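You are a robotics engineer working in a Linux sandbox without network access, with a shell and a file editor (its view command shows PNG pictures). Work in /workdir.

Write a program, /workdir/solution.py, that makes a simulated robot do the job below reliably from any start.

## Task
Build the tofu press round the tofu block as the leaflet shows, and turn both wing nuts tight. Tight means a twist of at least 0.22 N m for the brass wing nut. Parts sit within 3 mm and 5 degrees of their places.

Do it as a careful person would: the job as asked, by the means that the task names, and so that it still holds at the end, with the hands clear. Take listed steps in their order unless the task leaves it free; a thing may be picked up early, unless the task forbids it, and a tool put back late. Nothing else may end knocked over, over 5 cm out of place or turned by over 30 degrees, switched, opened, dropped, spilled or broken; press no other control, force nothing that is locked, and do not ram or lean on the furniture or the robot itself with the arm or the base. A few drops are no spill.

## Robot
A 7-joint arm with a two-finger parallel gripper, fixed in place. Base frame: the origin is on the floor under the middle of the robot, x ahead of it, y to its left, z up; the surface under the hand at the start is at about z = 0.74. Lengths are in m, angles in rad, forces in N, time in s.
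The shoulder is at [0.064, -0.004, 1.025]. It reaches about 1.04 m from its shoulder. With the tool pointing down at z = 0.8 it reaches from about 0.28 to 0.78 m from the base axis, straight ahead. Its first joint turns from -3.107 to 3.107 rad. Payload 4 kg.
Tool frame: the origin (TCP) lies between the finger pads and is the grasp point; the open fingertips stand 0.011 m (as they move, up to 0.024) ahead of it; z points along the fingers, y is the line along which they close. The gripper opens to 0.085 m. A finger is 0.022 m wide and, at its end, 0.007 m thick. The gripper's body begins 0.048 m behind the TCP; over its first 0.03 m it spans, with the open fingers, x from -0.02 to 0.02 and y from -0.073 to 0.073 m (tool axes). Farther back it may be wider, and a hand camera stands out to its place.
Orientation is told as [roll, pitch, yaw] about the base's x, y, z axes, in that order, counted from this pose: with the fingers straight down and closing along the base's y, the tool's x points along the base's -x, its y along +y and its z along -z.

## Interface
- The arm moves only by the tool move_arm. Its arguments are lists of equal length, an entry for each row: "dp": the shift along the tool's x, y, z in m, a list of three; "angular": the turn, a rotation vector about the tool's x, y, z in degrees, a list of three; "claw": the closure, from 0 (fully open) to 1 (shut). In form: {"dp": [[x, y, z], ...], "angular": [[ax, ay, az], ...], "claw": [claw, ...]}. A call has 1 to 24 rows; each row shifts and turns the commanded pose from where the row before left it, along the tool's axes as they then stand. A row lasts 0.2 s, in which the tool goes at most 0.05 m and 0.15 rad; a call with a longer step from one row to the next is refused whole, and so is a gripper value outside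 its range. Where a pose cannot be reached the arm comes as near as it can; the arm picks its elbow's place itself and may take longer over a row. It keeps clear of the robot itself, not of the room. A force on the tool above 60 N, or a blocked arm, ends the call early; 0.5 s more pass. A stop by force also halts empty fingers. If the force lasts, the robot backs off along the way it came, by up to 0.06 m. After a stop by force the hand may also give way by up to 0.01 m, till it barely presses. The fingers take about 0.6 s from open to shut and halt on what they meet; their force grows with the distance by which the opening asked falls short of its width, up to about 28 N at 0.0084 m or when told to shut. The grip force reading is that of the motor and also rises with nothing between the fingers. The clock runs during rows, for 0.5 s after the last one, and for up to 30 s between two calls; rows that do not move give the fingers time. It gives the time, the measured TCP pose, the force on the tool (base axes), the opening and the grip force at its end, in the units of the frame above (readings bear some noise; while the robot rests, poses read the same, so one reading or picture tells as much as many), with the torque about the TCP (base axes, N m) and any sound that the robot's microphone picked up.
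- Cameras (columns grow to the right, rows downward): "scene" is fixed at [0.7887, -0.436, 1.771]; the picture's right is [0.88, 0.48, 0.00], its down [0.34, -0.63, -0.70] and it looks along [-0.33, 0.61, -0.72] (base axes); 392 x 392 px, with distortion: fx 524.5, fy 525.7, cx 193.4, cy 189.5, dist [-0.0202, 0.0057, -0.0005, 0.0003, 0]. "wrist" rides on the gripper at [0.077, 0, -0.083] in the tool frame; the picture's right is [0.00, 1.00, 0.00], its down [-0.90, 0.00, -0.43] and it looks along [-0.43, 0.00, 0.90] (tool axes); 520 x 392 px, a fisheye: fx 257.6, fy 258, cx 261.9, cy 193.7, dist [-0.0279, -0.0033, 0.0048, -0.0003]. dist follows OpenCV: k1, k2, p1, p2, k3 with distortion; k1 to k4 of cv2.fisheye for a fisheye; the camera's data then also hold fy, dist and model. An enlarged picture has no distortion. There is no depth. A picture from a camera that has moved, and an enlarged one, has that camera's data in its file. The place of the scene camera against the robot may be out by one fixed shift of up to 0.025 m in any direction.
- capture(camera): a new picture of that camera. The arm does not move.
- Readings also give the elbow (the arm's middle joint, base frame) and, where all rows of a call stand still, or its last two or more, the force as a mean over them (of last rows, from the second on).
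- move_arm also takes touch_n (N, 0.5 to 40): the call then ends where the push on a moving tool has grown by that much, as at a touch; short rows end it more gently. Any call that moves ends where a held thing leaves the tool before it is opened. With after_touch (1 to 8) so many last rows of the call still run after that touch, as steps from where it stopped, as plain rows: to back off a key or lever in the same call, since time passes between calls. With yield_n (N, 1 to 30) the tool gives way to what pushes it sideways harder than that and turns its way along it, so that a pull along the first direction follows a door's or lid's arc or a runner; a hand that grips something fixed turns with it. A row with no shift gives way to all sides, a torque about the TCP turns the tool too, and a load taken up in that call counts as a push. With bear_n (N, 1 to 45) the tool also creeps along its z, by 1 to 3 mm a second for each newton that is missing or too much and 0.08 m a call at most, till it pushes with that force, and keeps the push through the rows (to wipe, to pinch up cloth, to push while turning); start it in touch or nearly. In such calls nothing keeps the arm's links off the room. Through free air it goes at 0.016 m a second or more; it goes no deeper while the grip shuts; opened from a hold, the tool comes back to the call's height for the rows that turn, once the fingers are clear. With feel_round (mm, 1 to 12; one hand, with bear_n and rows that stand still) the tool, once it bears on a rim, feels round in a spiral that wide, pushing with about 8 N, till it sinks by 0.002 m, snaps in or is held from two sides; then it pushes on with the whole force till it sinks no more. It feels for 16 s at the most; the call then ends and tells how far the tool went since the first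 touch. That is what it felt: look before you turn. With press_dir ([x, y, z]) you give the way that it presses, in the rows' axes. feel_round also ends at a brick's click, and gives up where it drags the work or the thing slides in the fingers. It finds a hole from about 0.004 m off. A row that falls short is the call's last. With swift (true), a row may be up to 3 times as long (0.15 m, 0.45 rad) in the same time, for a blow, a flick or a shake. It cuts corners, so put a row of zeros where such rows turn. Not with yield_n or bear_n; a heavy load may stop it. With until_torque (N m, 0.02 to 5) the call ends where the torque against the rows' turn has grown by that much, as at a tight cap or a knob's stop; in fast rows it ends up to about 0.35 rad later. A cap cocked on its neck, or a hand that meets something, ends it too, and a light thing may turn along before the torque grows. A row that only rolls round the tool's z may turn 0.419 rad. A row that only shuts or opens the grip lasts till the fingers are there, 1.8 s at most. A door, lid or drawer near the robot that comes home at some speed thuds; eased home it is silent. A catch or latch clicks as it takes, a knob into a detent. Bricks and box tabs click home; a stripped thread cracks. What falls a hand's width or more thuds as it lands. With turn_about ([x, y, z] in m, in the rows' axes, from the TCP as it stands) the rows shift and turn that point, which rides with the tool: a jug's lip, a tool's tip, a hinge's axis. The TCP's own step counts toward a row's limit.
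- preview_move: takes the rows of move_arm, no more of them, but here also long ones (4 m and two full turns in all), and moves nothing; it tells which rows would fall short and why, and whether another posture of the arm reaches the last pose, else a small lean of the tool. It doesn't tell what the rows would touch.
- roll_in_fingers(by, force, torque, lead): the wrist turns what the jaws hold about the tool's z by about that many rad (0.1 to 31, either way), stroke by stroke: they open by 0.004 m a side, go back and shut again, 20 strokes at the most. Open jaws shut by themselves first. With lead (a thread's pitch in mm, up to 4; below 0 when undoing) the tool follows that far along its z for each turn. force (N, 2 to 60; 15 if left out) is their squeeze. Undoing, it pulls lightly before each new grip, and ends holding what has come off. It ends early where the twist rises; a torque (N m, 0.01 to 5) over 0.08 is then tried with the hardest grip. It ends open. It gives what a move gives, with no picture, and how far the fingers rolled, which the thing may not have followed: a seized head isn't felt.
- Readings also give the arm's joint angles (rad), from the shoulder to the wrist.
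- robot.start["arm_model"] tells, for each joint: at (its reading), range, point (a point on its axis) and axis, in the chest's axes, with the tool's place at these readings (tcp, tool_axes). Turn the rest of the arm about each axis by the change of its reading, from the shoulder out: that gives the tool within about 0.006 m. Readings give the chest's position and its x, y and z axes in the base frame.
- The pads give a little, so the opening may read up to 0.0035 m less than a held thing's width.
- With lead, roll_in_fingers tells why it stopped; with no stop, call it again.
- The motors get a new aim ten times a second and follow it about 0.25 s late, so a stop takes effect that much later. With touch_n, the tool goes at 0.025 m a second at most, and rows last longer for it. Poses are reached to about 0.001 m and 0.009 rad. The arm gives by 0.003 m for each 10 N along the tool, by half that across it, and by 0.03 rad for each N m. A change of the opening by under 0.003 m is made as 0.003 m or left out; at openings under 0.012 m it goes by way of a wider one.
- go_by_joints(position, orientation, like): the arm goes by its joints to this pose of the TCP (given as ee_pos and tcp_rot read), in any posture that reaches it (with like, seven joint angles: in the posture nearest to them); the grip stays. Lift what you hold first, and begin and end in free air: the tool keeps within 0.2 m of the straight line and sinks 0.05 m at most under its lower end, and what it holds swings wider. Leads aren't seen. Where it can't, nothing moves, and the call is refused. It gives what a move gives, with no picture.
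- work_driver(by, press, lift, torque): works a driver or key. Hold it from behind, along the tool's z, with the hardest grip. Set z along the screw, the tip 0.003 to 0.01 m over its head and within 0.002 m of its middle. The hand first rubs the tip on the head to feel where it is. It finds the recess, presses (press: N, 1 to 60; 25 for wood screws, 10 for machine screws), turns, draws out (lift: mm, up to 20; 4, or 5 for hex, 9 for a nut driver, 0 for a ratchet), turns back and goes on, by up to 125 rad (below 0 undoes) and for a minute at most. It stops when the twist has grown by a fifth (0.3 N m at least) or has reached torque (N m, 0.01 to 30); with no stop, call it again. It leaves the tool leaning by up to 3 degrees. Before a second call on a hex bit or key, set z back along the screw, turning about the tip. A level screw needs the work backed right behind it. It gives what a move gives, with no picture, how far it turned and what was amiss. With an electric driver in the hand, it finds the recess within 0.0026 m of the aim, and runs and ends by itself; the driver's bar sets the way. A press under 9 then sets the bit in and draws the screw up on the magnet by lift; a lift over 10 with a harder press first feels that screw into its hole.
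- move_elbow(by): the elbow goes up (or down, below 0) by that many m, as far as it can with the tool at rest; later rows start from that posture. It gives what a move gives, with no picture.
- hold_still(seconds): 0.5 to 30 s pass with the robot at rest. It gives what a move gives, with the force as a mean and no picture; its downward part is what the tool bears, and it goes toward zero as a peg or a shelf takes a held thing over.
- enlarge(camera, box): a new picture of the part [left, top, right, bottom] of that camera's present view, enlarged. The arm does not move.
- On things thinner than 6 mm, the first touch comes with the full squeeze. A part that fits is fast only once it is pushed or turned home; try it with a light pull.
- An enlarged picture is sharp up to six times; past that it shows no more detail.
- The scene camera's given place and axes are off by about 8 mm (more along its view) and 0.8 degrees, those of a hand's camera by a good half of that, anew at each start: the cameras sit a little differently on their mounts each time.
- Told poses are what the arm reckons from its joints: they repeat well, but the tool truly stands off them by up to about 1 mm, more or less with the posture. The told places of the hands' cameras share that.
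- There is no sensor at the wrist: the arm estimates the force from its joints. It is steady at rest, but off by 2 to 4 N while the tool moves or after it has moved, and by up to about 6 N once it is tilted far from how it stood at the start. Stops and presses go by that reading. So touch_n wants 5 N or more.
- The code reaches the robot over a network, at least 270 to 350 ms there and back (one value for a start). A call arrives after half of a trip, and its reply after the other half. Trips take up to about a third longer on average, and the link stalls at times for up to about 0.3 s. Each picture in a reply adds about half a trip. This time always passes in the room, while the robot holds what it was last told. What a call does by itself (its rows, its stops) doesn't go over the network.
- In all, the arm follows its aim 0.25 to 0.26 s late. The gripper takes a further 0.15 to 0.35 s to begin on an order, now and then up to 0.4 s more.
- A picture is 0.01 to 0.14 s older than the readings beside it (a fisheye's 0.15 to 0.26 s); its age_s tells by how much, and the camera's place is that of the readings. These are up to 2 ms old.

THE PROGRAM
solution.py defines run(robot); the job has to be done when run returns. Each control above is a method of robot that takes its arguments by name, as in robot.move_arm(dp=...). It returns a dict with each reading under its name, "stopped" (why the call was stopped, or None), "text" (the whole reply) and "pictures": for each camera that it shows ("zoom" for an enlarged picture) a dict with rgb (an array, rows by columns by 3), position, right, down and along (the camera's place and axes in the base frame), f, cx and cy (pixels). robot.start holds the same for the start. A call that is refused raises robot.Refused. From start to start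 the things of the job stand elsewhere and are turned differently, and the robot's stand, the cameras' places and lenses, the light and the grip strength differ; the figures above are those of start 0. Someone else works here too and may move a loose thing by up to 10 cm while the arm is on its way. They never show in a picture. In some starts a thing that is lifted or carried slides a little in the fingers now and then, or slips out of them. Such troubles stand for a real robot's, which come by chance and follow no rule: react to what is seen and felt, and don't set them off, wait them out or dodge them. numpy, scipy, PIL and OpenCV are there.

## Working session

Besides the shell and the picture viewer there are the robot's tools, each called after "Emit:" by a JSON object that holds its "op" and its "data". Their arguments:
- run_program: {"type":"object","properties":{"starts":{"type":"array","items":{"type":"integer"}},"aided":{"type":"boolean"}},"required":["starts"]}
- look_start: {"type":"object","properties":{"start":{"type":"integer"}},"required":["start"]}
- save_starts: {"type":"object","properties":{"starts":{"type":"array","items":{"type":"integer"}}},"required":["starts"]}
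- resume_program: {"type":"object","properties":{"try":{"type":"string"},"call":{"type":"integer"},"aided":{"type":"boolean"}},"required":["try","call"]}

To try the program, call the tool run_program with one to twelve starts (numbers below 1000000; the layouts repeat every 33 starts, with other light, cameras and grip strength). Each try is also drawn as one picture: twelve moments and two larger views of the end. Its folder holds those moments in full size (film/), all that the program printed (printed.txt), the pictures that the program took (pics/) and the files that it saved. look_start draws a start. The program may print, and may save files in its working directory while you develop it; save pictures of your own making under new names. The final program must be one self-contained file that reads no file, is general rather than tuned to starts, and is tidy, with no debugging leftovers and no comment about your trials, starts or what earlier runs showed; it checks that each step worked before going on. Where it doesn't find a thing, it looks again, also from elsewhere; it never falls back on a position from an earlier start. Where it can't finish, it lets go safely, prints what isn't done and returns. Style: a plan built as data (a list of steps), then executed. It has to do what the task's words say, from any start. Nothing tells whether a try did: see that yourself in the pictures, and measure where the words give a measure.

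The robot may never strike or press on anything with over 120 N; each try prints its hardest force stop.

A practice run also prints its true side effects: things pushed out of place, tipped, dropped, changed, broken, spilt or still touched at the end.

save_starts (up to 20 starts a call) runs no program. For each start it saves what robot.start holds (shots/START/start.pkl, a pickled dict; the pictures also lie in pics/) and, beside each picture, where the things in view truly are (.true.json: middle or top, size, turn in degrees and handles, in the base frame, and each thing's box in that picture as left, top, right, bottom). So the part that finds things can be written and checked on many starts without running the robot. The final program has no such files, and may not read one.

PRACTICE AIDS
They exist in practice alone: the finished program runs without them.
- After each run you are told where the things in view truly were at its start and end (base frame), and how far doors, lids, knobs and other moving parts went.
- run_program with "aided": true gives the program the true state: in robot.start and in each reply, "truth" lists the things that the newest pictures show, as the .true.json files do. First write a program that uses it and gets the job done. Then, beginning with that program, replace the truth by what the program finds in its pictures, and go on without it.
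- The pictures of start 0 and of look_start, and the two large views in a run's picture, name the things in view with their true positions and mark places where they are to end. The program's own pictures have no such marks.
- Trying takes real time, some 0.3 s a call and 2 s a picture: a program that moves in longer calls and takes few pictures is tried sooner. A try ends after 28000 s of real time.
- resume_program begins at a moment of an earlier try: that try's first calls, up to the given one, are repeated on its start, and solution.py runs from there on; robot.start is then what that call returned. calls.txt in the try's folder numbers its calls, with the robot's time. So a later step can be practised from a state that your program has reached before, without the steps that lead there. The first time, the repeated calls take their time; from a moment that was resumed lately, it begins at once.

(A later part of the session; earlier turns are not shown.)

View /workdir/runs/072_start14222/film.png

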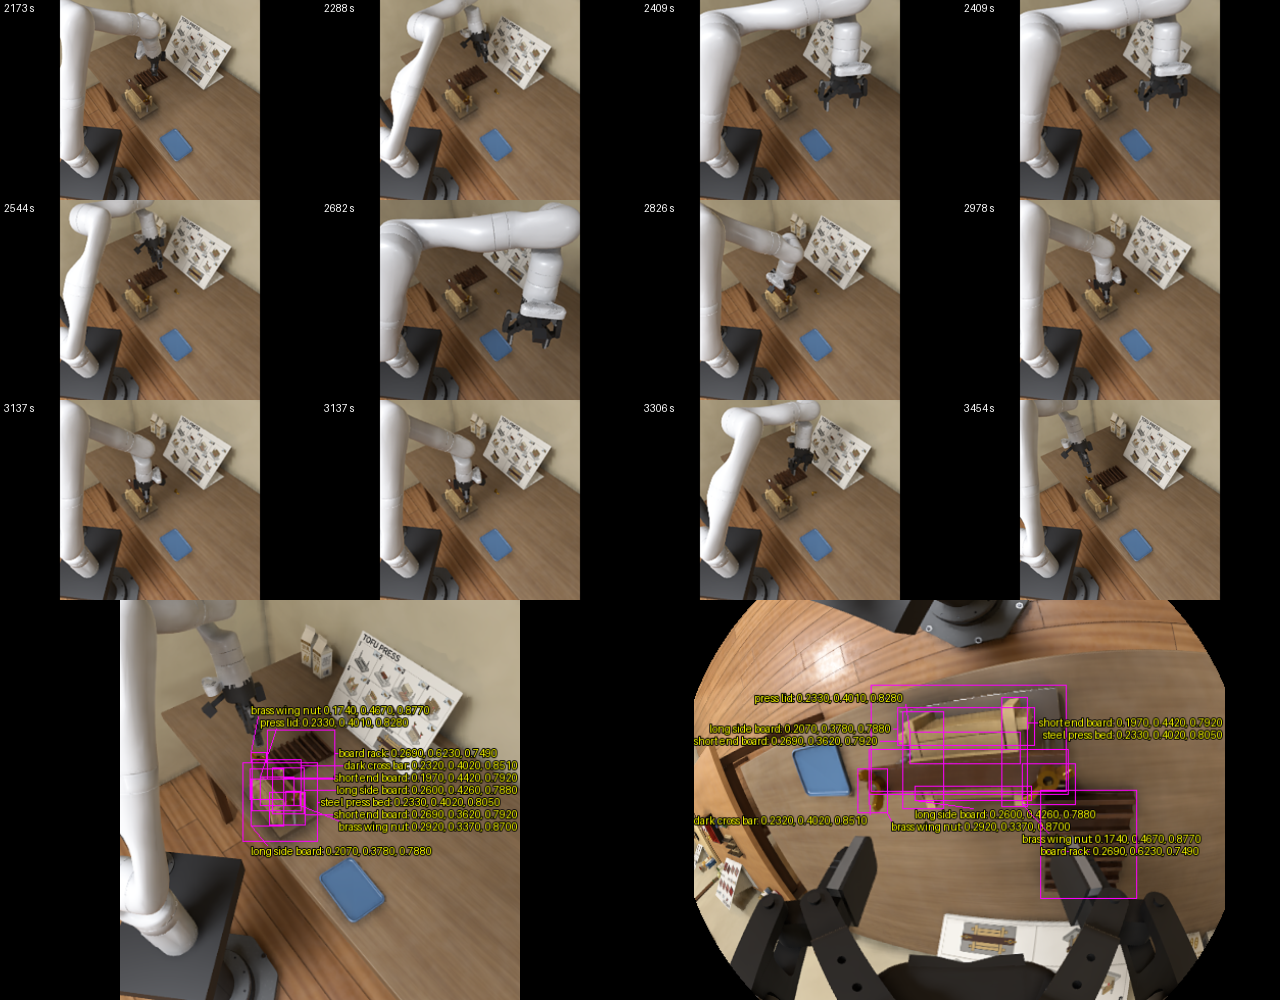

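```bash
cd /workdir; grep -v -E "cand|posture|draw " runs/072_start14222/note.txt | cut -c1-220 | sed -n '50,150p'; sed -n 185,381p src/e_bench.py
```

```text
STEP tightening the first wing nut 307
  stance [0.0, 0.0, 90.0] 0.45
  nut #10 0.89 [-0.3, -1.31, -0.07, -0.0, 0.0, 0.27] 117.58
  steady [0.59, 0.58, 0.59, 0.59, 0.59]
  steady [-0.05, -0.05, -0.05, -0.05, -0.05]
  stroke 101.27 0.64 [0.12, -0.69]
  nut #11 0.95 [-0.83, -1.58, -0.37, 0.0, -0.01, 6.56] 117.32
STEP fitting the second wing nut 436
 move wing nut False 16.6 9.0 [438.12, 504.7, 753.48, -101.42, 65.04, -40.78] [419.61, 496.0, 749.0, -52.38, 90.73, -90.73] [0.0, -13.94, 18.65, -69.28, -69.28, -69.28]
  measure #12 wing nut 1.0 [0.14, 0.03, 0.12, -0.03, 0.34, -0.0]
  grip wing nut 46.0 None [0.56, -0.13, 2.16]
  measure #13 wing nut 0.98 [0.78, -3.44, 1.18, -26.57, 0.15, 1.42]
  measure #14 wing nut 0.91 [-0.01, -0.0, -0.0, -0.0, 0.01, -0.0]
  measure #15 wing nut 0.94 [0.0, -0.01, -0.01, -0.0, -0.0, -0.0]
  measure #16 wing nut 0.84 [-2.76, 0.04, 0.64, -0.04, 3.63, -0.0]
 move wing nut False 8.71 9.0 [421.64, 497.64, 748.96, -49.97, 93.26, -93.2] [480.0, 430.0, 740.0, 0.0, 0.0, -30.0] [0.0, -16.18, 24.03, -95.85, -95.85, -47.27]
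  measure #17 wing nut 0.5 [-0.26, 0.04, 0.31, 0.04, -1.48, 0.01]
TROUBLE the wing nut is not where it was 463
  confirm press bed 0.49 [1.04, -0.43, 0.01, 0.01, -0.04, -0.61]
  seated wing nut 0.16 [0.68, 0.58, 0.68, 0.62] [87.45, -0.01, 115.97, -0.56, -1.16, 96.18]
  confirm rack 0.69 [0.52, 0.39, -0.31, -0.01, 0.14, 0.07]
  found wing nut 1.5 1.2 [421.8, 498.66, 748.54, 76.05, 53.43, 33.32]
  review #18
STEP fitting the second wing nut 489
 move wing nut False 9.73 9.0 [421.8, 498.66, 748.54, 76.05, 53.43, 33.32] [490.0, 440.0, 740.0, 0.0, 0.0, 150.0] [-0.0, 16.18, 24.03, 95.85, -95.85, 47.27]
  measure #19 wing nut 0.97 [-0.66, -0.04, -0.03, -0.04, -0.23, -0.07]
  grip wing nut 46.0 None [-1.36, -1.39, -2.49]
  measure #20 wing nut 0.86 [-0.75, -0.52, -0.37, 1.89, -0.83, -14.42]
  measure #21 wing nut 0.98 [-0.03, 0.01, -0.01, -0.01, 0.0, 0.01]
  measure #22 wing nut 0.98 [-0.01, -0.04, 0.01, -0.01, 0.0, 0.01]
  measure #23 wing nut 0.74 [-0.35, 0.36, -1.55, 0.56, -0.81, -1.8]
 move wing nut True 1.14 9.0 [489.6, 439.26, 738.45, 1.24, 0.45, 148.19] [174.8, 466.36, 864.99, -0.25, 0.23, 161.78] [-0.0, -0.0, 23.54, -127.28, 127.28, 0.0]
  measure #24 wing nut 0.87 [3.12, 0.56, -0.04, -0.1, 0.0, -1.44]
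  grip wing nut 45.6 None [-0.18, -0.26, 0.83]
  measure #25 wing nut 0.93 [-0.95, -0.34, -0.68, -0.34, -0.54, -0.69]
  measure #26 wing nut 0.97 [0.11, -0.47, -2.11, 0.07, 0.07, -0.06]
  bed #27 [-0.72, 0.35, -1.08, 0.02, 0.23, 0.2] 0.45 [0.06, 0.56, -0.65, 0.23, -0.0, -0.01] 0.96
  bed #28 [0.55, 0.15, 0.33, -0.0, 0.0, -0.16] 0.56 [0.01, -0.02, -0.01, 0.0, 0.0, -0.0] 0.95
  at entry [-0.55, -0.16, 10.17, 0.22, -0.07, -0.07] 0.7 end 0.0
  bed #29 [-0.09, 0.57, -0.1, 0.0, 0.0, 0.15] 0.41 [0.01, -0.05, -0.03, -0.0, -0.01, 0.01] 1.08
  down 0.0 [-0.16, 0.54, 0.83, 0.22, -0.08, -0.21] [-0.27, -0.74, 1.28]
  confirm press bed 0.75 [-0.95, -0.95, 0.61, -0.02, -0.07, 0.12]
  seated wing nut 0.07 [0.55, 0.77, 0.77, 0.78] [87.45, 0.4, 118.24, 0.76, -0.97, 96.42]
  seated wing nut 0.06 [0.67, 0.68, 0.69, 0.69] [-88.74, -0.03, 125.48, -0.4, 0.61, -149.18]
  review #30
            if abs(self.arm.angles - self.posture(goal, height)).max() > 0.3:
                self.swing(goal, self.ceiling())
        self.move(self.kin.within_reach(goal))


CLEAR, SURE, FAINT, ABSENT = 1.45, 1.2, 0.98, 0.45


class Lookout(Bench):
    """Finds the things, and finds them again when they have moved."""

    def __init__(self, robot):
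        super().__init__(robot)
        scene = robot.start["pictures"]["scene"]
        eye, along = np.array(scene["position"]), np.array(scene["along"])
        x, y = (eye + along * (TABLE_Z - eye[2]) / along[2] - self.kin.shoulder)[:2]
        self.ahead = shift(*self.kin.shoulder[:2]) @ turn(z=np.arctan2(y, x))
        self.random, self.surveys = np.random.default_rng(0), 0
        self.tint = self.table = self.spots = self.rim = None

    def missing(self):
        return [t for t in self.things if t.pose is None]

    def views_round(self, spot, distances, radius):
        """Wide views and close views of a spot, from several sides."""
        wide, close = [], []
        self.ready(WIDEST)
        for tool in self.viewpoints(spot, distances):
            self.travel(tool)
            wide.append(self.wide_view())
            close += self.close_views(spot + np.c_[circle(0, 0, radius, 8), np.zeros(8)], 0, 1)
        return wide, close

    def views_of_table(self):
        """Wide views from an arc over the table; every other time the camera faces the other way."""
        side, views = (-1) ** self.surveys, []
        self.surveys += 1
        self.ready(WIDEST)
        middle = shift(0.47, 0, TABLE_Z + 0.42) @ turn(z=side * np.pi / 2) @ turn(y=20 * DEG) @ DOWN
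        leftmost = 60 * DEG - self.kin.overswing(self.ahead @ turn(z=60 * DEG) @ middle)
        tools = [self.ahead @ turn(z=swing) @ middle for swing in np.linspace(-60 * DEG, leftmost, 6)]
        for tool in min(tools, tools[::-1], key=lambda way: norm((way[0] - self.arm.tool)[:3, 3])):
            self.travel(tool)
            views.append(self.wide_view())
        return views

    def map_table(self, views):
        """Takes in more of the table, which is oblong, as the area to search; each survey looks farther out."""
        self.table = np.vstack([self.table, table_spots([Overhead(view, self.tint) for view in views])])
        if len(self.table) < 300:
            raise Trouble("the table cannot be made out")
        rim = ConvexHull(cv2.boxPoints(cv2.minAreaRect(np.float32(self.table)))).equations
        spots = square((0, 0), 1.1, 551).reshape(-1, 3)
        self.spots = spots[inside(rim, spots) > -0.02 * min(self.surveys - 1, 6)]

    def find(self, things, views, spots, tumbled=False, hints=()):
        """Finds things in views, the clear ones first, so that a doubtful one does not take another's place.

        A thing that has been missed again and again may lie half hidden, so a fainter fit will then do.
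        """
        overheads = [Overhead(view, self.tint) for view in views if things]
        for least in (CLEAR, CLEAR, SURE) if len(things) > 1 else (SURE,):
            for thing in things:
                near = spots[norm(spots[:, :2]) < (1.1 if thing.kind is LEAFLET_STAND else 0.9)]
                merit = locate(thing, overheads, self.things, near, self.random, tumbled,
                               [hints[thing]] if thing in hints else [])
                note("  found", thing.name, merit, least, tw(thing.pose))
                if merit < (least if least > SURE else max(SURE - 0.06 * thing.misses, FAINT)):
                    thing.pose = None
                else:
                    thing.misses = 0
            things = [t for t in things if t.pose is None]

    def survey(self):
        """Makes out the table, measures the camera's error on the bed, and finds all things."""
        views = self.views_of_table()
        view, middle = views[len(views) // 2], square(apply(self.ahead, [0.48, 0, 0]), 0.2, 40).reshape(-1, 3)
        samples = tints(view.sample(view.rgb, view.pixels(middle[view.sees(middle)])))
        self.tint, self.table = table_tint(samples, np.median(samples, axis=0)), np.empty((0, 2))
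        self.map_table(views)
        for thing in self.things:
            thing.pose = None
        locate(self.bed, [Overhead(view, self.tint) for view in views], self.things, self.spots, self.random)
        self.find([t for t in self.things if t.kind is LEAFLET_STAND], views, self.spots)
        wide, close = self.views_round(self.bed.pose[:3, 3] + 0.03 * UP, (0.27, 0.42, 0.3, 0.34, 0.3), 0.125)
        calibrate(close + views, self.bed, [self.bed])
        self.map_table(views + wide)
        self.find(self.missing(), views + wide, self.spots)
        parts = [t for t in self.things if t.pose is not None and (t.kind.grips or t is self.bed)]
        fit(close + views + wide, {t: in_plane(t.pose[2, :3], 3, 0.2, 3, 0.1) for t in parts}, self.things, CAMERA_PLAY)
        self.rim = ConvexHull(np.vstack([apply(t.pose, t.shape.corners)[:, :2] for t in parts])).equations
        note("  survey", snap(views, self.things, self.things), tw(self.camera.error))

    def carry_along(self, before):
        """Moves what is built on the bed by as much as the bed's pose has changed."""
        if abs(wrap(heading(self.bed.pose) - heading(before))) > np.pi / 2:
            self.bed.pose = self.bed.pose @ HALF_TURN
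        for thing in self.things:
            if thing.seat:
                thing.pose = self.bed.pose @ inv(before) @ thing.pose

    def sits_in(self, part, seat):
        """Whether a part is in a seat, as nearly as the job needs."""
        return any((abs(misfit(part.shape, self.where(part), self.bed.pose @ place)) < seat.slack).all()
                   for place in seat.places)

    def exposure(self, thing, views):
        """How much of a thing's outline the views show."""
        shown, whole = (sum(e.lengths[e.outline].sum() for e in visible_edges(views, thing, things, MM))
                        for things in (self.things, [thing]))
        return shown / max(whole, len(views) * norm(thing.shape.size))

    def confirm(self, thing, views):
        """Whether a loose thing still is about where it was."""
        before = thing.pose
        share = fit(views, {thing: in_plane(before[2, :3], 2, 0.3, 2, 0.1)}, self.things, reaches=WIDE_REACH)[thing][0]
        note("  confirm", thing.name, share, tw(inv(before) @ thing.pose))
        if thing is self.bed:
            self.carry_along(before)
        return share > (FOUND if thing.kind.grips else 0.4)

    def locked(self, part):
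        """Whether a fitted part is held in its seat by another one that lies over it."""
        raised = self.outline(part) + 6 * MM * UP
        return any(other.shape.distance(apply(inv(other.pose), raised)).min() < -1.5 * MM
                   for other in self.things if other.seat and other is not part)

    def check_seat(self, part, views, spots):
        """Takes a fitted part for loose again if it is missing from its seat, or clearly better seen out of it."""
        x, y, z, roll, pitch, yaw = np.diag(sigmas(6, 6, 7, 8, 5, 20 if part.kind is WING_NUT else 6))
        before, margin, results = part.pose, 0.06 / self.exposure(part, views), []

        def weigh(play):
            share = fit(views, {part: play}, self.things)[part][0]
            results.append((share - margin * (not self.sits_in(part, part.seat)), part.pose))

        if part.squeezed:
            gauge(views, part, self.things)
        weigh(sigmas(0.5, 0.5, 0.2, 0.15, 0.15, 0.3))
        for directions in ([z, pitch], [z, roll, y], [x, y, yaw]):
            part.pose = before
            sweep(views, part, self.things, directions)
            weigh(sigmas(1.5, 1.5, 1.5, 2, 2, 2))
        if max(share for share, _ in results) < FOUND:
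            self.find([part], views, spots, True)
            if part.pose is not None:
                weigh(sigmas(1.5, 1.5, 1.5, 2, 2, 2))
        share, part.pose = max(results, key=lambda result: result[0])
        note("  seated", part.name, margin, np.array([r[0] for r in results]), tw(inv(self.bed.pose) @ part.pose))
        if share < ABSENT:
            part.pose = part.seat = None
        elif not self.sits_in(part, part.seat):
            part.seat = None
        elif part.kind is not WING_NUT:
            part.pose, part.squeezed = before, False

    def review(self, spot, distances=(0.33, 0.3, 0.33, 0.3), suspect=None):
        """Looks at a place from several sides and brings the poses of the things there up to date."""
        wide, close = self.views_round(np.r_[spot[:2], TABLE_Z + 0.04], distances, 0.1)
        views, near = wide + close, self.spots[norm(self.spots[:, :2] - spot[:2]) < 0.26]
        self.find(self.missing(), views, near, True)
        doubted = {}
        for thing in self.things:
            if thing.pose is None or norm(thing.middle[:2] - spot[:2]) > 0.22 or self.exposure(thing, views) < 0.3:
                continue
            before = thing.pose
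            if thing.seat:
                if not self.locked(thing):
                    self.check_seat(thing, views, near)
            elif thing is self.bed and not self.confirm(thing, views):
                self.find([thing], views, near, hints={thing: before})
                thing.pose = before if thing.pose is None else thing.pose
                self.carry_along(before)
            elif thing is not self.bed and (suspect and thing.resembles(suspect) or not self.confirm(thing, views)):
                doubted[thing] = before
        for thing in doubted:
            thing.pose = None
        if doubted:
            self.find(self.missing(), views, near, True, doubted)
        for thing, before in doubted.items():
            if thing.pose is None and not thing.kind.grips:
                thing.pose = before
        note("  review", snap(wide[:1] + close, self.things, self.things))

    def find_missing(self):
        """Looks over the whole table for what is missing, and then closely at whatever seems to be it."""
        missing = self.missing()
        if missing:
            views = self.views_of_table()
            self.map_table(views)
            overheads = [Overhead(view, self.tint) for view in views]
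            for thing in missing:
                if thing.pose is None:
                    locate(thing, overheads, self.things, self.spots[norm(self.spots[:, :2]) < 0.9], self.random, True)
                    spot, thing.pose = thing.middle, None
                    thing.misses += 1
                    self.review(spot)
```

```bash
cd /workdir; cat src/i_job.py src/h_nuts.py; cat /tmp/before.py
```

```text
# ---------------------------------------------------------------- the plan

class Survey:
    title = "finding all parts"

    def done(self, builder):
        return builder.rim is not None and not any(t.kind.grips for t in builder.missing())

    def do(self, builder):
        if builder.rim is None:
            builder.survey()
        builder.find_missing()
        for thing in builder.missing():
            if thing.kind.grips:
                raise Trouble(f"the {thing.name} cannot be found")


@dataclass(frozen=True)
class Fit:
    seat: Seat

    @property
    def title(self):
        return f"fitting the {self.seat.name}"

    def done(self, builder):
        return builder.occupant(self.seat) is not None

    def do(self, builder):
        builder.install(self.seat)


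@dataclass(frozen=True)
class Tighten:
    seat: Seat

    @property
    def title(self):
        return f"tightening the {self.seat.name}"

    def done(self, builder):
        return getattr(builder.occupant(self.seat), "tight", False)

    def do(self, builder):
        NutTurner(builder, builder.occupant(self.seat)).tighten()


class Inspect:
    title = "checking the finished press"

    def done(self, builder):
        return builder.inspected

    def do(self, builder):
        builder.review(builder.bed.middle)
        builder.inspected = True


def seat(name, kind, x, y, z, entry, turned=SAME, snug=False):
    return Seat(name, kind, shift(x * MM, y * MM, z * MM) @ turned, entry * MM, snug)


FIRST_NUT = seat("first wing nut", WING_NUT, STUD_X, 0, 124.5, 6)
SECOND_NUT = seat("second wing nut", WING_NUT, -STUD_X, 0, 124.5, 6)
PLAN = [
    Survey(),
    Fit(seat("drain board", DRAIN_BOARD, 0, 0, RECESS_FLOOR, 4, snug=True)),
    Fit(seat("tofu", TOFU_BLOCK, 0, 0, 32, 3)),
    Fit(seat("first long board", LONG_BOARD, 0, 36, GROOVE_FLOOR, 8, snug=True)),
    Fit(seat("second long board", LONG_BOARD, 0, -36, GROOVE_FLOOR, 8, snug=True)),
    Fit(seat("first short board", SHORT_BOARD, 54, 0, BED_TOP, 61, QUARTER_TURN)),
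    Fit(seat("second short board", SHORT_BOARD, -54, 0, BED_TOP, 61, QUARTER_TURN)),
    Fit(seat("lid", PRESS_LID, 0, 0, 73, 9)),
    Fit(seat("cross bar", CROSS_BAR, 0, 0, SHOULDER, 27)),
    Fit(FIRST_NUT),
    Tighten(FIRST_NUT),
    Fit(SECOND_NUT),
    Tighten(SECOND_NUT),
    Inspect(),
]
ATTEMPTS = 40


def execute(plan, builder):
    """Does the first step that is not done, again and again, recovering from troubles on the way."""
    attempts, trouble = collections.Counter(), None
    while pending := [step for step in plan if not step.done(builder)]:
        attempts[pending[0]] += 1
        if attempts[pending[0]] > ATTEMPTS:
            return
        try:
            if trouble:
                builder.recover(trouble)
                trouble = None
            else:
                note("STEP", pending[0].title, len(builder.robot.log))
                pending[0].do(builder)
        except (Trouble, ValueError, builder.robot.Refused) as error:
            note("TROUBLE", str(error), len(builder.robot.log))
            print(f"While {pending[0].title}: {error}.")
            trouble = error


def withdraw(builder):
    """Leaves the hand empty and clear of everything."""
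    for _ in range(3):
        try:
            if builder.load:
                builder.free_hand()
            builder.move(builder.aloft(lifted(builder.arm.tool, 0.05)), step=0.015)
            return
        except (Trouble, builder.robot.Refused) as error:
            print(f"While withdrawing: {error}.")


def run(robot):
    builder = Builder(robot, [step.seat for step in PLAN if isinstance(step, Fit)])
    try:
        execute(PLAN, builder)
    finally:
        withdraw(builder)
    undone = [step.title for step in PLAN if not step.done(builder)]
    print("Not done: " + "; ".join(undone) + "." if undone else "The press is built and both wing nuts are tight.")


# ---------------------------------------------------------------- turning the wing nuts

PITCH = 1.25 * MM
BAR_TOP = (SHOULDER + 14) * MM
ROUND_HUB, ROUND_WINGS = 21 * MM, 60 * MM
WING_LAG = 30 * DEG
DRAW_UP, WINGS_BEAR = 55 * DEG, 8.0
TWIST_FELT, TWIST_ENOUGH, TWIST_KEPT = 0.4, 0.4, 0.7


@dataclass(frozen=True)
class Stance:
    """How the hand goes round a nut: about an axis leant towards the robot, and tipped away from its camera."""
    bearing: float
    lean: float
    tip: float
    start: float

    def tool(self, roll):
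        """The tool's pose over the middle of the nut's underside."""
        return (shift(z=(13 + 10 * np.sin(self.lean + self.tip)) * MM) @ turn(z=self.bearing) @ turn(y=-self.lean)
                @ DOWN @ turn(z=self.start + roll) @ turn(y=self.tip) @ shift(z=5 * MM - fingertip(ROUND_HUB)))


class NutTurner:
    """Turns a wing nut by half turns. The fingers lie loosely round its hub and push its wings."""

    def __init__(self, bench, nut):
        self.bench, self.arm, self.nut, self.drawn = bench, bench.arm, nut, 0.0
        planner, options = Planner(bench, nut), []
        x, y = nut.pose[:2, 3] - bench.kin.shoulder[:2]
        on_bar = shift(*nut.pose[:2, 3], TABLE_Z + BAR_TOP)
        for lean, tip, start in itertools.product(range(0, 17, 4), range(0, 19, 6), range(0, 360, 15)):
            stance = Stance(np.arctan2(y, x), lean * DEG, tip * DEG, start * DEG)
            tools = on_bar @ [stance.tool(roll * DEG) for roll in range(-30, 200, 15)]
            effort = planner.effort(tools).max() + (lean + tip) / 10
            if effort < np.inf and all(planner.bare_relief.clears(spread(tools, hand(opening).points)).all()
                                       for opening in (ROUND_HUB, ROUND_WINGS)):
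                options.append((effort + planner.crowding(tools, ROUND_WINGS).max(), stance))
        if not options:
            raise Trouble("there is no room to turn the wing nut")
        self.stance = min(options, key=lambda option: option[0])[1]
        note("  stance", np.array([self.stance.lean, self.stance.tip, self.stance.start]) / DEG, min(o[0] for o in options))

    def tool(self, roll=0.0):
        return shift(*self.nut.pose[:3, 3]) @ self.stance.tool(roll)

    def rolled(self):
        """How far the hand is into its half turn."""
        return np.pi / 2 + wrap(heading(self.tool(np.pi / 2)) - heading(self.arm.aim))

    def roll(self, angle, **options):
        count = int(abs(angle) / (8 * DEG)) + 1
        return self.arm.send([twist(inv(self.tool()) @ self.tool(angle / count))] * count, **options)

    def height(self):
        """Looks at the nut; tells how far it is above the bar."""
        nut, things = self.nut, self.bench.things
        views = self.bench.close_views(self.bench.outline(nut), 20, 1)
        before = nut.pose
        sweep(views, nut, things, [sigmas(0, 0, 4, 0, 0, 0), sigmas(0, 0, 0, 0, 0, 20)])
        share = fit(views, {nut: sigmas(0.7, 0.7, 2, 0.1, 0.1, 10)}, things, reaches=WIDE_REACH)[nut][0]
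        note("  nut", snap(views, things, [nut]), share, tw(inv(before) @ nut.pose), (inv(self.bench.bed.pose) @ nut.pose)[2, 3] * 1000)
        height = (inv(self.bench.bed.pose) @ nut.pose)[2, 3] - BAR_TOP
        if share < ABSENT:
            nut.pose = before
            raise Lost(nut)
        nut.pose = shift(*before[:2, 3], nut.pose[2, 3]) @ turn(z=heading(nut.pose))
        return height

    def draw_up(self, idle):
        """Keeps a twist on the seated nut, which yields slowly; False if the half turn is used up too soon."""
        for _ in range(100):
            note("    draw", self.arm.torque[2] - idle, self.drawn / DEG, self.rolled() / DEG, self.arm.opening * 1000)
            if self.arm.torque[2] - idle < TWIST_KEPT:
                if self.rolled() > np.pi:
                    return False
                self.roll(2 * DEG)
                self.drawn += 2 * DEG * (self.arm.squeeze > WINGS_BEAR)
                if self.drawn > DRAW_UP:
                    break
            self.arm.rest(2)
        return True

    def steady_torque(self):
        """The torque about the upright on the resting hand, as a mean of several readings."""
        readings = []
        for _ in range(5):
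            self.arm.rest()
            readings.append(self.arm.torque[2])
        note("  steady", np.array(readings))
        return np.mean(readings)

    def stroke(self, start):
        """One stroke from that roll of the hand to the end of its half turn; tells the twist of a nut drawn up."""
        self.bench.move(self.tool(start))
        self.arm.grip(ROUND_HUB)
        before, idle = heading(self.arm.tool), self.arm.torque[2]
        seated = not self.roll(np.pi - start, until_torque=TWIST_FELT)
        borne = self.steady_torque() if seated and self.draw_up(idle) else None
        turned = (before - heading(self.arm.tool) + 0.5) % (2 * np.pi) - 0.5
        self.arm.grip(ROUND_WINGS)
        drop = min(PITCH * turned / (2 * np.pi), self.nut.pose[2, 3] - self.bench.bed.pose[2, 3] - BAR_TOP)
        self.nut.pose = shift(*self.nut.pose[:3, 3] - [0, 0, drop]) @ turn(z=heading(self.arm.tool) + WING_LAG)
        return 0.0 if borne is None else borne - self.steady_torque()

    def alignment(self):
        """The roll in the hand's half turn at which the fingers can shut on either side of the wings."""
        return (heading(self.tool()) - heading(self.nut.pose) + WING_LAG / 2 + WING_LAG) % np.pi - WING_LAG

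    def tighten(self):
        self.bench.ready(ROUND_WINGS)
        self.bench.travel(lifted(self.tool(self.alignment()), 0.03))
        self.height()
        if self.bench.lower(self.tool(self.alignment())) > 2 * MM:
            raise Trouble("the hand met something at the wing nut")
        for _ in range(24):
            start = self.alignment()
            self.roll(start - self.rolled())
            reached = self.stroke(start)
            note("  stroke", start / DEG, reached, self.arm.angles[[2, 6]])
            if reached > TWIST_ENOUGH:
                break
        height = self.height()
        self.bench.rise(0.04)
        if reached < TWIST_ENOUGH or height > 2.5 * MM:
            raise Trouble("the wing nut does not go down tight on the bar")
        print(f"A wing nut is down on the bar with a twist of {reached:.2f} N m.")
        self.nut.tight = True

ATTEMPTS=6
def before(b):
    b.table=b.spots[::25,:2]
    nut=next(t for t in b.things if t.pose is None)
    nut.pose=pose(np.array([297.96,674.82,753.29])/1000,np.radians([-67.67,-35.66,113.51]))
    global PLAN
    PLAN=PLAN[:-2]
```

```bash
cd /workdir; cat src/g_hands.py
```

```text
# ---------------------------------------------------------------- taking, putting down and fitting

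END_DIP, END_PLAY = 3.2 * MM, 2.5 * MM


class Handler(Lookout):
    """Takes parts and sets them down, looking before and after."""

    def __init__(self, robot):
        super().__init__(robot)
        self.barred = set()

    def measure(self, thing, otherwise=None, least=FOUND):
        """Looks closely at a thing on the table or in the hand; tells how far it had moved."""
        before = thing.pose
        views = self.close_views(self.outline(thing), 14)
        share = track(views, thing, self.things, otherwise)
        if thing.squeezed and not thing.held:
            share = gauge(views, thing, self.things)
        moved = norm(apply(thing.pose, thing.shape.corners) - apply(before, thing.shape.corners)).max()
        note("  measure", snap(views, self.things, [thing]), thing.name, share, tw(inv(before) @ thing.pose))
        if share < least:
            thing.pose = before
            raise Lost(thing)
        return moved

    def take(self, move):
        """Picks a part up; False if it was found so far from its place that the grip must be chosen anew."""
        part, grip, arm = move.part, move.grip, self.arm
        way = way_out(part.pose @ move.approach)
        self.ready(grip.width + 2 * move.room)
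        self.travel(shift(*way * HOVER) @ part.pose @ move.approach)
        mistakable = sum(part.resembles(t) for t in self.things if not t.seat) > 1
        if self.measure(part, least=0.73 if mistakable else FOUND) > 5 * MM:
            return False
        tool, part.seat = part.pose @ move.approach, None
        self.move(self.kin.within_reach(shift(*way * 0.04) @ tool))
        if self.lower(tool) > 2 * MM:
            self.barred.add((part, grip))
            raise Lost(part, "cannot be reached that way")
        if part.kind.soft:
            caught, part.squeezed = arm.grip_softly(abs(grip.tool[:3, 1]) @ part.shape.size), True
        else:
            arm.grip(0)
            caught = abs(arm.opening - grip.width) < 6 * MM
        note("  grip", part.name, arm.opening * 1000, arm.stopped, arm.force)
        if not caught:
            arm.grip(grip.width + 2 * move.room)
            self.barred.add((part, grip))
            raise Lost(part, "is not between the fingers")
        slid = twist(inv(arm.tool) @ tool) * [1, 0, 1, 0, 1, 0]
        part.pose, unmoved = (pose(slid[:3], slid[3:]) @ inv(T) for T in (grip.tool, move.approach))
        part.held, self.load, self.width, self.barred = True, part, grip.width, set()
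        if part.kind is TOFU_BLOCK and grip.width > 45 * MM:
            part.shape = tofu_block(arm.opening / MM)
        self.rise(np.clip(np.ptp(self.outline(part)[:, 2]) + 0.015, 0.035, 0.08), way)
        self.measure(part, None if np.allclose(part.pose, unmoved) else unmoved)
        return True

    def let_go(self, room=ROOM):
        part = self.load
        part.pose, part.shape, part.held, self.load = self.where(part), part.kind.shape, False, None
        self.arm.grip(max(self.width, self.arm.opening) + 2 * room)

    def put_down(self, move):
        """Sets the load on the table: square if the hand has room for that, else as it is, to right itself."""
        part, planner = self.load, Planner(self, self.load)
        tool = move.to @ inv(part.pose)
        if planner.efforts(shift(z=MM), tool[None], hand(self.width).corners[None])[0] == np.inf:
            tool = move.to @ move.grip.tool
        self.travel(lifted(tool, 0.03))
        for height in (0.008, 0.3 * MM):
            self.measure(part)
            lowest = min(apply(tool @ part.pose, part.shape.points)[:, 2].min(),
                         apply(tool, hand(self.width).corners)[:, 2].min() - MM)
            if self.lower(self.kin.within_reach(lifted(tool, TABLE_Z + height - lowest))) > 5 * MM:
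                raise Trouble(f"there is no room to put the {part.name} down")
        self.let_go()
        part.pose = shift(*(part.middle - apply(move.to, part.shape.middle))[:2]) @ move.to
        self.rise(HOVER)
        self.measure(part)

    def feel_round(self):
        """Bears lightly on the load and feels round for the place where it sinks in."""
        p0 = self.arm.tool
        self.arm.send([Arm.STILL] * 2, bear_n=6, feel_round=4, press_dir=(-self.arm.tool[2, :3]).tolist())
        self.arm.aim = self.arm.tool
        note("  feel", (self.arm.tool - p0)[:3, 3] * 1000, self.arm.force, self.robot.log[-1][2]["text"][-300:])
        self.check_load()

    def shove(self, part):
        """Moves a part that cannot be gripped a little way with the fingertips."""
        start, end = Planner(self, part).stroke(self.random)
        note(" shove", part.name, tw(part.pose), tw(start), tw(end))
        self.ready(0)
        self.travel(lifted(start, HOVER))
        if self.measure(part) < 5 * MM:
            self.move(lifted(start, 0.03))
            short = self.lower(start, push=6)
            self.arm.follow([lifted(end, max(short - MM, 0))], step=4 * MM, touch_n=12)
            part.seat, self.barred = None, set()
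            raise Lost(part, "had to be pushed free")

    def pluck(self, part, tool, width, room):
        """Takes hold of a part anyhow, so that it can be set down on the table and looked at afresh."""
        self.ready(width + 2 * room)
        self.travel(lifted(tool, HOVER))
        expected = part.middle
        if self.measure(part) < 5 * MM:
            tool = shift(*(part.middle - expected)[:2]) @ tool
            self.move(lifted(tool, 0.03))
            self.lower(tool, push=6)
            self.arm.grip(0)
            note("  pluck", width * 1000, self.arm.opening * 1000, tw(tool), tw(inv(tool) @ self.arm.tool))
            if self.arm.opening < MM:
                self.arm.grip(width + 2 * room)
                raise Lost(part, "is not between the fingers")
            part.pose, part.held, part.seat = inv(self.arm.tool) @ part.pose, True, None
            self.load, self.width, self.barred = part, self.arm.opening, set()
            raise Trouble(f"the {part.name} had to be plucked out")

    def dislodge(self, part):
        """Moves a part that offers no proper grip. A push would drag along whatever a nut has lodged in."""
        lodged = part.kind is WING_NUT and self.outline(part)[:, 2].min() > TABLE_Z + 2.5 * MM
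        if lodged and (pinch := Planner(self, part).rough_pinch(self.random)):
            self.pluck(part, *pinch)
        else:
            self.shove(part)

    def free_hand(self):
        """Sets down whatever may still be held; tells where the part has to be looked for."""
        part = self.load
        if not self.fingers_empty():
            self.rise(HOVER)
            tool = Planner(self, part).parking(self.arm.tool)
            self.travel(lifted(tool, 0.04))
            self.lower(tool, push=6)
        self.let_go()
        spot, part.pose = part.middle, None
        return spot

    def recover(self, trouble):
        """Frees the hand, backs off and looks anew where things may have changed."""
        lost = trouble.thing if isinstance(trouble, Lost) else None
        spots = [lost.middle if lost and lost.pose is not None and not lost.held else self.arm.tool[:3, 3]]
        if self.load:
            spots.insert(0, self.free_hand())
        if self.lowest(self.arm.tool) < self.ceiling():
            self.rise(HOVER)
        if self.rim is not None:
            self.review(spots[0], suspect=lost)
            if norm(spots[-1][:2] - spots[0][:2]) > 0.1:
                self.review(spots[-1])
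            self.find_missing()


class Builder(Handler):
    """Fits parts into the seats on the bed."""

    def __init__(self, robot, seats):
        super().__init__(robot)
        self.seats, self.order, self.inspected = seats, [seat.kind for seat in seats], False

    def occupant(self, seat):
        return next((t for t in self.things if t.seat is seat), None)

    def loose(self, kind):
        """The parts of a kind that are not fitted; one that lies on the bed or has tumbled comes alone."""
        parts = [t for t in self.things if t.kind is kind and t.pose is not None and not t.seat]
        tumbled = [t for t in parts if t.pose[2, :3] @ kind.rests[0][2, :3] < 0.9 and t.kind is not WING_NUT]
        return [t for t in parts if self.on_bed(t)] or tumbled or parts

    def on_bed(self, part):
        points = apply(inv(self.bed.pose) @ part.pose, part.shape.points)
        return (abs(points[:, :2]) < BED.high[:2] - 5 * MM).all(1).any()

    def advance(self, parts, seat, direct=True):
        """Makes the next move of one of the parts; tells its place on the bed if it is now held ready for that."""
        targets = [self.bed.pose @ place for place in seat.places]
        moves = [Planner(self, part).first_move(targets, seat.entry + 5 * MM, direct) for part in parts]
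        if not any(moves):
            return self.dislodge(self.random.choice(parts))
        move = min(filter(None, moves), key=lambda move: move.cost)
        note(" move", move.part.name, move.final, move.cost, move.room * 1000, tw(move.part.pose), tw(move.to), tw(move.grip.tool))
        if self.take(move):
            return inv(self.bed.pose) @ move.to if move.final else self.put_down(move)

    def fetch(self, seat):
        """Clears the way to a seat and gets a part into the hand for it; tells which way round it goes in."""
        for _ in range(20):
            stage, parts = self.order.index(seat.kind), self.loose(seat.kind)
            on_top = [t for t in self.things if t.kind.grips and t.pose is not None and self.on_bed(t)
                      and (not t.seat or self.order.index(t.kind) > stage)]
            if not parts or any(t.tight for t in on_top):
                raise Trouble(f"there is no {seat.kind.name} to be had")
            if on_top and on_top != parts[:1]:
                part = max(on_top, key=lambda t: self.outline(t)[:, 2].max() + (not t.seat and t not in parts))
                self.advance([part], self.seats[self.order.index(part.kind)], direct=False)
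            elif (place := self.advance(parts, seat)) is not None:
                return place
        raise Trouble(f"the {seat.kind.name} could not be got into a fitting grip")

    def look_at_bed(self, inertia=0.0):
        """Measures the bed with what is built on it, and the part in the hand."""
        bed, before, held = self.bed, self.bed.pose, self.load.pose
        bed.pose = on_table(*before[:2, 3], heading(before))
        views = self.close_views(np.vstack([self.outline(t) for t in (bed, self.load)]), 0)
        found = fit(views, {bed: sigmas(2, 2, 0.4, 0.03, 0.03, 1)}, self.things, reaches=WIDE_REACH)[bed][0]
        if found < 0.4:
            note("  bed", snap(views, self.things, [bed]), found)
            bed.pose = before
            raise Lost(bed)
        self.carry_along(before)
        share = track(views, self.load, self.things, inertia=inertia)
        note("  bed", snap(views, self.things, [bed, self.load]), tw(inv(before) @ bed.pose), found, tw(inv(held) @ self.load.pose), share)
        if share < 0.75:
            self.load.pose = held
            self.measure(self.load)

    def tool_for(self, place, height):
        """The tool's pose with the load over a place on the bed, tipped a little if the arm needs that."""
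        over = self.bed.pose @ lifted(place, height)
        tools = [self.kin.tipped(over @ inv(self.load.pose), over[:3, 3], angle)
                 for angle in np.linspace(0, 1.3 * MOST_TIP, 20)]
        return tools[np.argmax(self.kin.reaches(np.array(tools)))]

    def line_up(self, place, height):
        """Holds the load that high over its place, looking and correcting till it is true."""
        for _ in range(4):
            aimed = self.tool_for(place, height)
            self.move(self.kin.within_reach(aimed), step=0.01)
            expected = aimed @ self.load.pose, self.bed.pose
            self.look_at_bed()
            off = misfit(self.load.shape, inv(self.bed.pose) @ aimed @ self.load.pose, inv(expected[1]) @ expected[0])
            if norm(off[:3]) + norm(off[3:]) * norm(self.load.shape.size) / 2 < 1.6 * MM:
                break
        self.move(self.tool_for(place, height), step=0.003)

    def clearance(self, place, height):
        """How far the opened hand keeps off what is built, with the load that high over a place."""
        built = [(t.shape, t.pose) for t in self.things if t.seat or t is self.bed]
        return gap(self.width + 6 * MM, self.tool_for(place, height), built)

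    def release_height(self, seat, place):
        """How far over its place the load must be let go for the hand to keep off what is built."""
        least = seat.entry - 0.5 * MM if seat.snug else 0.7 * MM
        for height in np.arange(least, np.clip(seat.entry / 3, least + 2.5 * MM, 0.02), 0.5 * MM):
            if self.clearance(place, height) > 1.2 * MM:
                return height
        raise Trouble(f"the {self.load.name} sits badly in the fingers")

    def dipped(self, place, end):
        """A place, with that end of the load dipped and drawn back from the end of the recess."""
        return place @ shift(-end * END_PLAY) @ turn(y=end * END_DIP / self.load.shape.high[0])

    def leading_end(self, seat, place):
        """The end that goes first into a snug seat: the one under the camera, if the hand has room for that."""
        front = np.sign(self.load.pose[0, 0]) * seat.snug
        rooms = [min(self.clearance(self.dipped(place, end), seat.entry), 3 * MM) for end in (front, -front)]
        return -front if rooms[1] > rooms[0] + 1.2 * MM else front

    def insert(self, seat, place):
        """Lowers the load into its place; where it catches, lifts it, looks and tries again.

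        In a snug seat one end dips in short of the recess's end, and then slides up to that.
        """
        part, top = self.load, seat.entry + 5 * MM + END_DIP * seat.snug
        self.travel(self.tool_for(self.dipped(place, self.leading_end(seat, place)), seat.entry + 0.04))
        self.measure(part)
        self.look_at_bed()
        for attempt, aside in enumerate(np.array([(0, 0), (0, 0), (0, 1), (0, -1), (1, 0), (-1, 0)]) * MM):
            end = self.leading_end(seat, place)
            aim = self.dipped(place, end) @ shift(*aside)
            self.line_up(aim, top)
            height = self.release_height(seat, aim)
            note("  at entry", misfit(part.shape, self.where(part), self.bed.pose @ aim) * [1e3, 1e3, 1e3, 57.3, 57.3, 57.3], height * 1000, "end", end * np.sign(part.pose[0, 0]))
            heights = np.linspace(top, height, int((top - height) / (3.9 * MM)) + 2)[1:]
            short = self.lower(*[self.tool_for(aim, h) for h in heights])
            if short > 2 * MM and part.kind is WING_NUT:
                self.feel_round()
            self.look_at_bed(inertia=0.12)
            off = misfit(part.shape, self.where(part), self.bed.pose @ aim)
            leeway = np.clip(seat.entry / 3, 2.2 * MM, 4 * MM) + 0.4 * MM * attempt * (short < MM)
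            note("  down", short * 1000, off * [1e3, 1e3, 1e3, 57.3, 57.3, 57.3], self.arm.force)
            if off[2] - end * off[4] * part.shape.high[0] < height + leeway and norm(off[3:]) < 4 * DEG:
                if seat.snug:
                    slide = (self.bed.pose @ place)[:3, 0] * end * (END_PLAY + 1.5 * MM)
                    self.arm.follow([shift(*slide) @ self.arm.aim], step=MM, touch_n=7)
                return
            self.rise(top - off[2])
        raise Trouble(f"the {part.name} does not go into its place")

    def install(self, seat):
        """Brings a part into the seat, unless one has fallen into it, and checks that it sits there."""
        part = next((t for t in self.loose(seat.kind) if self.sits_in(t, seat)), None)
        if not part:
            place, part = self.fetch(seat), self.load
            self.insert(seat, place)
            self.let_go(3 * MM)
            part.pose = self.bed.pose @ place
            self.rise(0.05)
        part.seat, part.tight, self.inspected = seat, False, False
        self.review(self.bed.middle, (0.27, 0.27, 0.27))
        if not part.seat:
            print(f"The {part.name} does not sit right yet.")
```

```bash
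cd /workdir; grep -v -E "cand|posture|draw " runs/069_start14222/note.txt | cut -c1-200 | grep -n -E "STEP|TROUBLE|seated wing|nut #|stroke" | sed -n '1,200p' | grep -A60 "fitting the first wing" | head -90; ls runs/069_start14222/st | sort -n | tr '\n' ' '
```

```text
994.pkl grep: runs/069_start14222/note.txt: No such file or directory
```

```bash
cd /workdir; cat dev/rp.py; cat dev/build.sh; cat dev/final.py; sed -n 1,185p src/e_bench.py
```

```text
"""helpers: the debug source with printing notes, and a try's pictures as views"""
import sys, glob, json, pickle, types, numpy as np, cv2
np.set_printoptions(precision=2,suppress=True,linewidth=170)
S=types.ModuleType('sol'); sys.modules['sol']=S
import os
exec(compile(''.join(open(f).read() for f in sorted(glob.glob(os.environ.get('SRC','/workdir/src')+'/*.py'))),'sol','exec'),S.__dict__)
SHOW=['found']
def note(tag,*a):
    if any(s in tag for s in SHOW): print(tag,*[round(float(x),2) if isinstance(x,(float,np.floating)) else x for x in a],flush=True)
S.note=note; S.snap=lambda *a:''
S.tw=lambda T:None if T is None else np.r_[T[:3,3]*1000,np.degrees(S.Rotation.from_matrix(T[:3,:3]).as_euler('xyz'))].round(0)
def pic(p):
    c=json.load(open(p)); c['rgb']=cv2.imread(p[:-5]+'.png')[...,::-1].copy(); return c
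num=lambda p:int(p.split('/')[-1].split('_')[0])
def files(run): return sorted([p for p in glob.glob(run+'/pics/*.json') if 'scene' not in p],key=num)
def bench(run):
    class R: start=pickle.load(open('/workdir/shots/8594/start.pkl','rb')); Refused=RuntimeError
    return S.Builder(R,[s.seat for s in S.PLAN if isinstance(s,S.Fit)])
def surveyed(run):
    b=bench(run); fs=files(run)
    wr=[p for p in fs if 'wrist' in p][1:12]; zo=[p for p in fs if 'zoom' in p][:5]
    b.V=V=lambda p:S.View(pic(p),b.camera,0.085)
    b.table=[V(p) for p in wr[:6]]; b.wide=[V(p) for p in wr[6:]]; b.close=[V(p) for p in zo]
    b.views_of_table=lambda:b.table; b.views_round=lambda *a:(b.wide,b.close)
    b.ahead=S.shift(*b.kin.shoulder[:2])@S.turn(z=ahead(run,b))
    b.survey(); return b
def ahead(run,b):
    c=json.load(open(run+'/pics/000_scene.json')); e,a=np.array(c['position']),np.array(c['along'])
    x,y=(e+a*(0.74-e[2])/a[2]-b.kin.shoulder)[:2]; return np.arctan2(y,x)
def draw(view,things,mid=None,half=60,size=400):
    im=view.lens['rgb'][...,::-1].copy()
    if mid is None: c=np.array(im.shape[1::-1])/2; half=c[0]
    else: c=view.pixels(np.array([mid],float))[0]
    s=size/2/half; t=cv2.warpAffine(im,np.array([[s,0,size/2-s*c[0]],[0,s,size/2-s*c[1]]]),(size,size),flags=cv2.INTER_CUBIC)
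    for th in things:
        if th.pose is None: continue
        col=(0,255,0) if th.kind.grips else (255,255,0)
        for e in S.visible_edges([view],th,things,S.MM):
            for q in (e.at-c)*s+size/2: cv2.circle(t,tuple(np.rint(q).astype(int).tolist()),0,col,-1)
    return t
#!/bin/bash
# usage: build.sh [experiment.py]  -> solution.py with harness
cd /workdir; cat src/*.py dev/harness.py dev/snap.py dev/state.py "$@" > solution.py; python3 -m py_compile solution.py
"""src/*.py without the debug lines -> solution.py"""
import glob,re,ast
text=''.join(open(f).read() for f in sorted(glob.glob('/workdir/src/*.py')))
drop=re.compile(r'\s*(note\(|if not finished: note\(|p0 = self\.arm\.tool$|fit\.bloom = )')
text=''.join(l for l in text.splitlines(True) if not drop.match(l.rstrip('\n')))
ast.parse(text)
open('/workdir/solution.py','w').write(text)


# ---------------------------------------------------------------- looking and moving among the things

CLEAR_Z = TABLE_Z + 0.155
JOINT_SAG = 0.05


class Lost(Trouble):
    """A thing is not where it was thought to be."""

    def __init__(self, thing, how="is not where it was"):
        super().__init__(f"the {thing.name} {how}")
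        self.thing = thing


class Bench:
    """The robot at its table, and what it knows of the things there."""

    def __init__(self, robot):
        self.robot, self.arm = robot, Arm(robot)
        self.kin = self.arm.kin
        self.camera = Camera(robot.start["pictures"]["wrist"], self.arm.tool)
        self.things = [Thing(kind) for kind in SCENE for _ in range(kind.count)]
        self.bed, self.load, self.width = self.things[0], None, 0.0

    def where(self, thing):
        return self.arm.tool @ thing.pose if thing.held else thing.pose

    def outline(self, thing):
        return apply(self.where(thing), thing.shape.points)

    def wide_view(self):
        return View(self.robot.capture(camera="wrist")["pictures"]["wrist"], self.camera, self.arm.opening)

    def close_views(self, points, margin=8, most=3):
        """Enlarged pictures that together hold these points."""
        lens = self.camera.lens
        size = np.array(lens["rgb"].shape[1::-1])
        pixels = np.clip(to_pixels(lens, apply(inv(self.camera.at(self.arm.tool)), points)), 0, size)
        low, high = pixels.min(0) - margin, pixels.max(0) + margin
        count = int(np.clip(np.ceil((high - low).max() / max((high - low).min(), 150) - 0.15), 1, most))
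        half = np.clip(max((high - low).min(), (high - low).max() / count) / 2, 44, 130)
        slack = np.maximum((high - low) / 2 - half, 0) * (count > 1)
        views = []
        for t in np.linspace(-1, 1, count):
            middle = np.clip((low + high) / 2 + t * slack, half, size - half)
            reply = self.robot.enlarge(camera="wrist", box=[int(v) for v in np.r_[middle - half, middle + half]])
            views.append(View(reply["pictures"]["zoom"], self.camera, self.arm.opening))
        return views

    def viewpoints(self, spot, distances):
        """Poses from which the camera sees a spot from sides that differ as much as can be."""
        tools = np.array([turn(z=yaw) @ turn(x=aside) @ turn(y=ahead) @ DOWN for yaw, aside, ahead in itertools.product(
            np.arange(12) * 30 * DEG, np.array([0, 18, -18]) * DEG, np.array([14, -4]) * DEG)])
        eyes = tools @ self.camera.mount
        sights = unit(eyes[:, :3, :3] @ [0, -0.1, 1])
        traits, relief, chosen = np.c_[sights, 0.3 * eyes[:, :3, 0]], Relief(self.things, 0.02), {}
        for distance in distances:
            tools[:, :3, 3] = spot - distance * sights - eyes[:, :3, 3]
            poses = np.array([self.aloft(tool, 0.66) for tool in tools])
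            usable = (abs(self.kin.joints(poses)[:, 6]) < 2.7) & relief.clears(spread(poses, hand(WIDEST).corners))
            novelty = cdist(traits, traits[list(chosen)]).min(1) if chosen else -sights[:, 2]
            tolls = 10 * (norm((poses - tools)[:, :2, 3]) + self.kin.overswing(poses))
            best = np.argmax(np.where(usable, novelty - tolls, -np.inf))
            chosen[best] = poses[best]
        return sorted(chosen.values(), key=lambda tool: self.kin.joints(tool)[6])

    def corners(self):
        """The corners of the hand and of its load, in the tool frame."""
        load = [apply(self.load.pose, self.load.shape.corners)] if self.load else []
        return np.vstack([hand(self.arm.opening).corners] + load)

    def lowest(self, tool):
        return apply(tool, self.corners())[:, 2].min()

    def ceiling(self):
        """A height at which the hand and its load pass over all parts."""
        tops = [apply(t.pose, t.shape.corners)[:, 2].max() for t in self.things
                if t.kind.grips and t.pose is not None and not t.held]
        return max(CLEAR_Z, max(tops, default=0) + 0.02)

    def aloft(self, tool, radius=np.inf, height=None):
        return self.kin.within_reach(lifted(tool, max(0, (height or self.ceiling()) - self.lowest(tool))), radius)

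    def fingers_empty(self):
        if self.load.kind.soft:
            return self.arm.squeeze < NO_GRIP and self.arm.steady_squeeze() < NO_GRIP
        return self.arm.dropped or self.arm.opening < self.width - 8 * MM

    def check_load(self):
        if self.load and self.fingers_empty():
            raise Trouble(f"the {self.load.name} slipped out of the fingers")

    def check_move(self):
        stopped = self.arm.stopped
        self.check_load()
        if stopped:
            raise Trouble("the arm was stopped: " + stopped)

    def follow(self, poses, **options):
        """Goes through the poses; False if stopped. A soft load that is still felt has only slid, and is carried on."""
        while not self.arm.follow(poses, **options):
            if not (self.arm.dropped and self.load and self.load.kind.soft) or self.arm.steady_squeeze() < NO_GRIP:
                return False
            note("  carry on", len(self.robot.log))
            self.arm.dropped, poses = False, self.arm.rest_of_way()
        return True

    def move(self, *poses, **options):
        self.follow(poses, **options)
        self.check_move()

    def lower(self, *poses, push=9):
        """Goes gently through the poses; tells how far above the last something stopped the hand."""
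        finished = self.follow(poses, step=4 * MM, touch_n=push)
        self.check_load()
        if not finished: note("  lower stopped", self.arm.stopped, self.arm.force, tw(inv(poses[-1]) @ self.arm.tool))
        return 0.0 if finished else self.arm.tool[2, 3] - poses[-1][2, 3]

    def rise(self, height, way=UP):
        first = shift(*way * min(height, 0.03)) @ self.arm.aim
        self.move(self.kin.within_reach(first), self.kin.within_reach(lifted(first, max(height - 0.03, 0))), step=0.012)

    def ready(self, opening):
        """Rises clear of all things, and only then sets the empty fingers."""
        if self.lowest(self.arm.tool) < self.ceiling() - 5 * MM:
            self.move(self.aloft(self.arm.aim))
        self.arm.grip(opening)

    def posture(self, goal, height):
        """The joint angles at a height over a goal, from which the arm can go straight down to it."""
        above, below = self.aloft(goal, height=height), self.kin.joints(self.kin.within_reach(goal))
        for joints in (self.kin.joints(above, np.nan_to_num(below)), self.kin.joints(above), below):
            if np.isfinite(joints[0]):
                return joints
        raise Trouble("a pose is out of reach")

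    def route(self, goal, height):
        """Poses at a height that turn as the joints would, while the TCP goes on an arc round the shoulder."""
        start, end = (self.aloft(tool, height=height) for tool in (self.arm.tool, goal))
        first, last = self.kin.joints(start, self.arm.angles), self.posture(goal, height)
        if np.isnan(first[0]):
            first = self.arm.angles * [1, 1, 0, 1, 1, 1, 1]
        (x, y, z), way = (np.array([start, end])[:, :3, 3] - self.kin.shoulder).T, []
        count = int(np.ceil(max(abs(last - first).max() / 0.12, norm(end[:3, 3] - start[:3, 3]) / 0.03)))
        for t in np.arange(1, count) / count:
            radius, swing, rise = np.array([np.hypot(x, y), np.unwrap(np.arctan2(y, x)), z]) @ [1 - t, t]
            limit = 0.58 + 0.2 * abs(2 * t - 1) ** 3
            place = self.kin.shoulder + apply(turn(z=swing), [min(radius, limit), 0, rise])
            way.append(self.aloft(self.kin.tool_at(first + (last - first) * t, place), limit, height))
        return [start] + way + [end]

    def carrying_height(self, goal):
        """The least height at which a load passes over all that stands, or may be put, near its way."""
        load = apply(self.load.pose, self.load.shape.points[::4])
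        solid = np.vstack([self.corners(), hand(self.width).points[::12], load])
        points = spread(np.array(self.route(goal, TABLE_Z + 0.03)), solid)
        rise, height = (points[..., 2] - points[..., 2].min(1, keepdims=True)).ravel(), TABLE_Z
        for thing in self.things:
            if thing.pose is None:
                return self.ceiling()
            if thing is not self.load:
                outline = self.outline(thing)[::4]
                berth = 0.11 if thing.kind.grips and not thing.seat else 0.04
                near = cdist(points[..., :2].reshape(-1, 2), outline[:, :2]).min(1) < berth
                height = max(height, outline[:, 2].max() - rise[near].min(initial=np.inf))
        return min(height + 0.03, self.ceiling())

    def swing(self, goal, height):
        """Goes by the joints to a height over a goal, and ends with the elbow up."""
        note("  posture", self.arm.angles, self.posture(goal, height))
        self.move(self.aloft(self.arm.aim, height=height))
        if not self.arm.take_posture(self.aloft(goal, height=height), self.posture(goal, height)):
            self.move(self.aloft(goal, height=height))
        self.check_move()

    def travel(self, goal):
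        """Rises above the things, swings round and comes down to the goal."""
        if self.arm.astray:
            self.swing(goal, self.ceiling() + JOINT_SAG)
        else:
            height = self.carrying_height(goal) if self.load else self.ceiling()
            self.move(*self.route(goal, height), step=0.04)
            if abs(self.arm.angles - self.posture(goal, height)).max() > 0.3:
```

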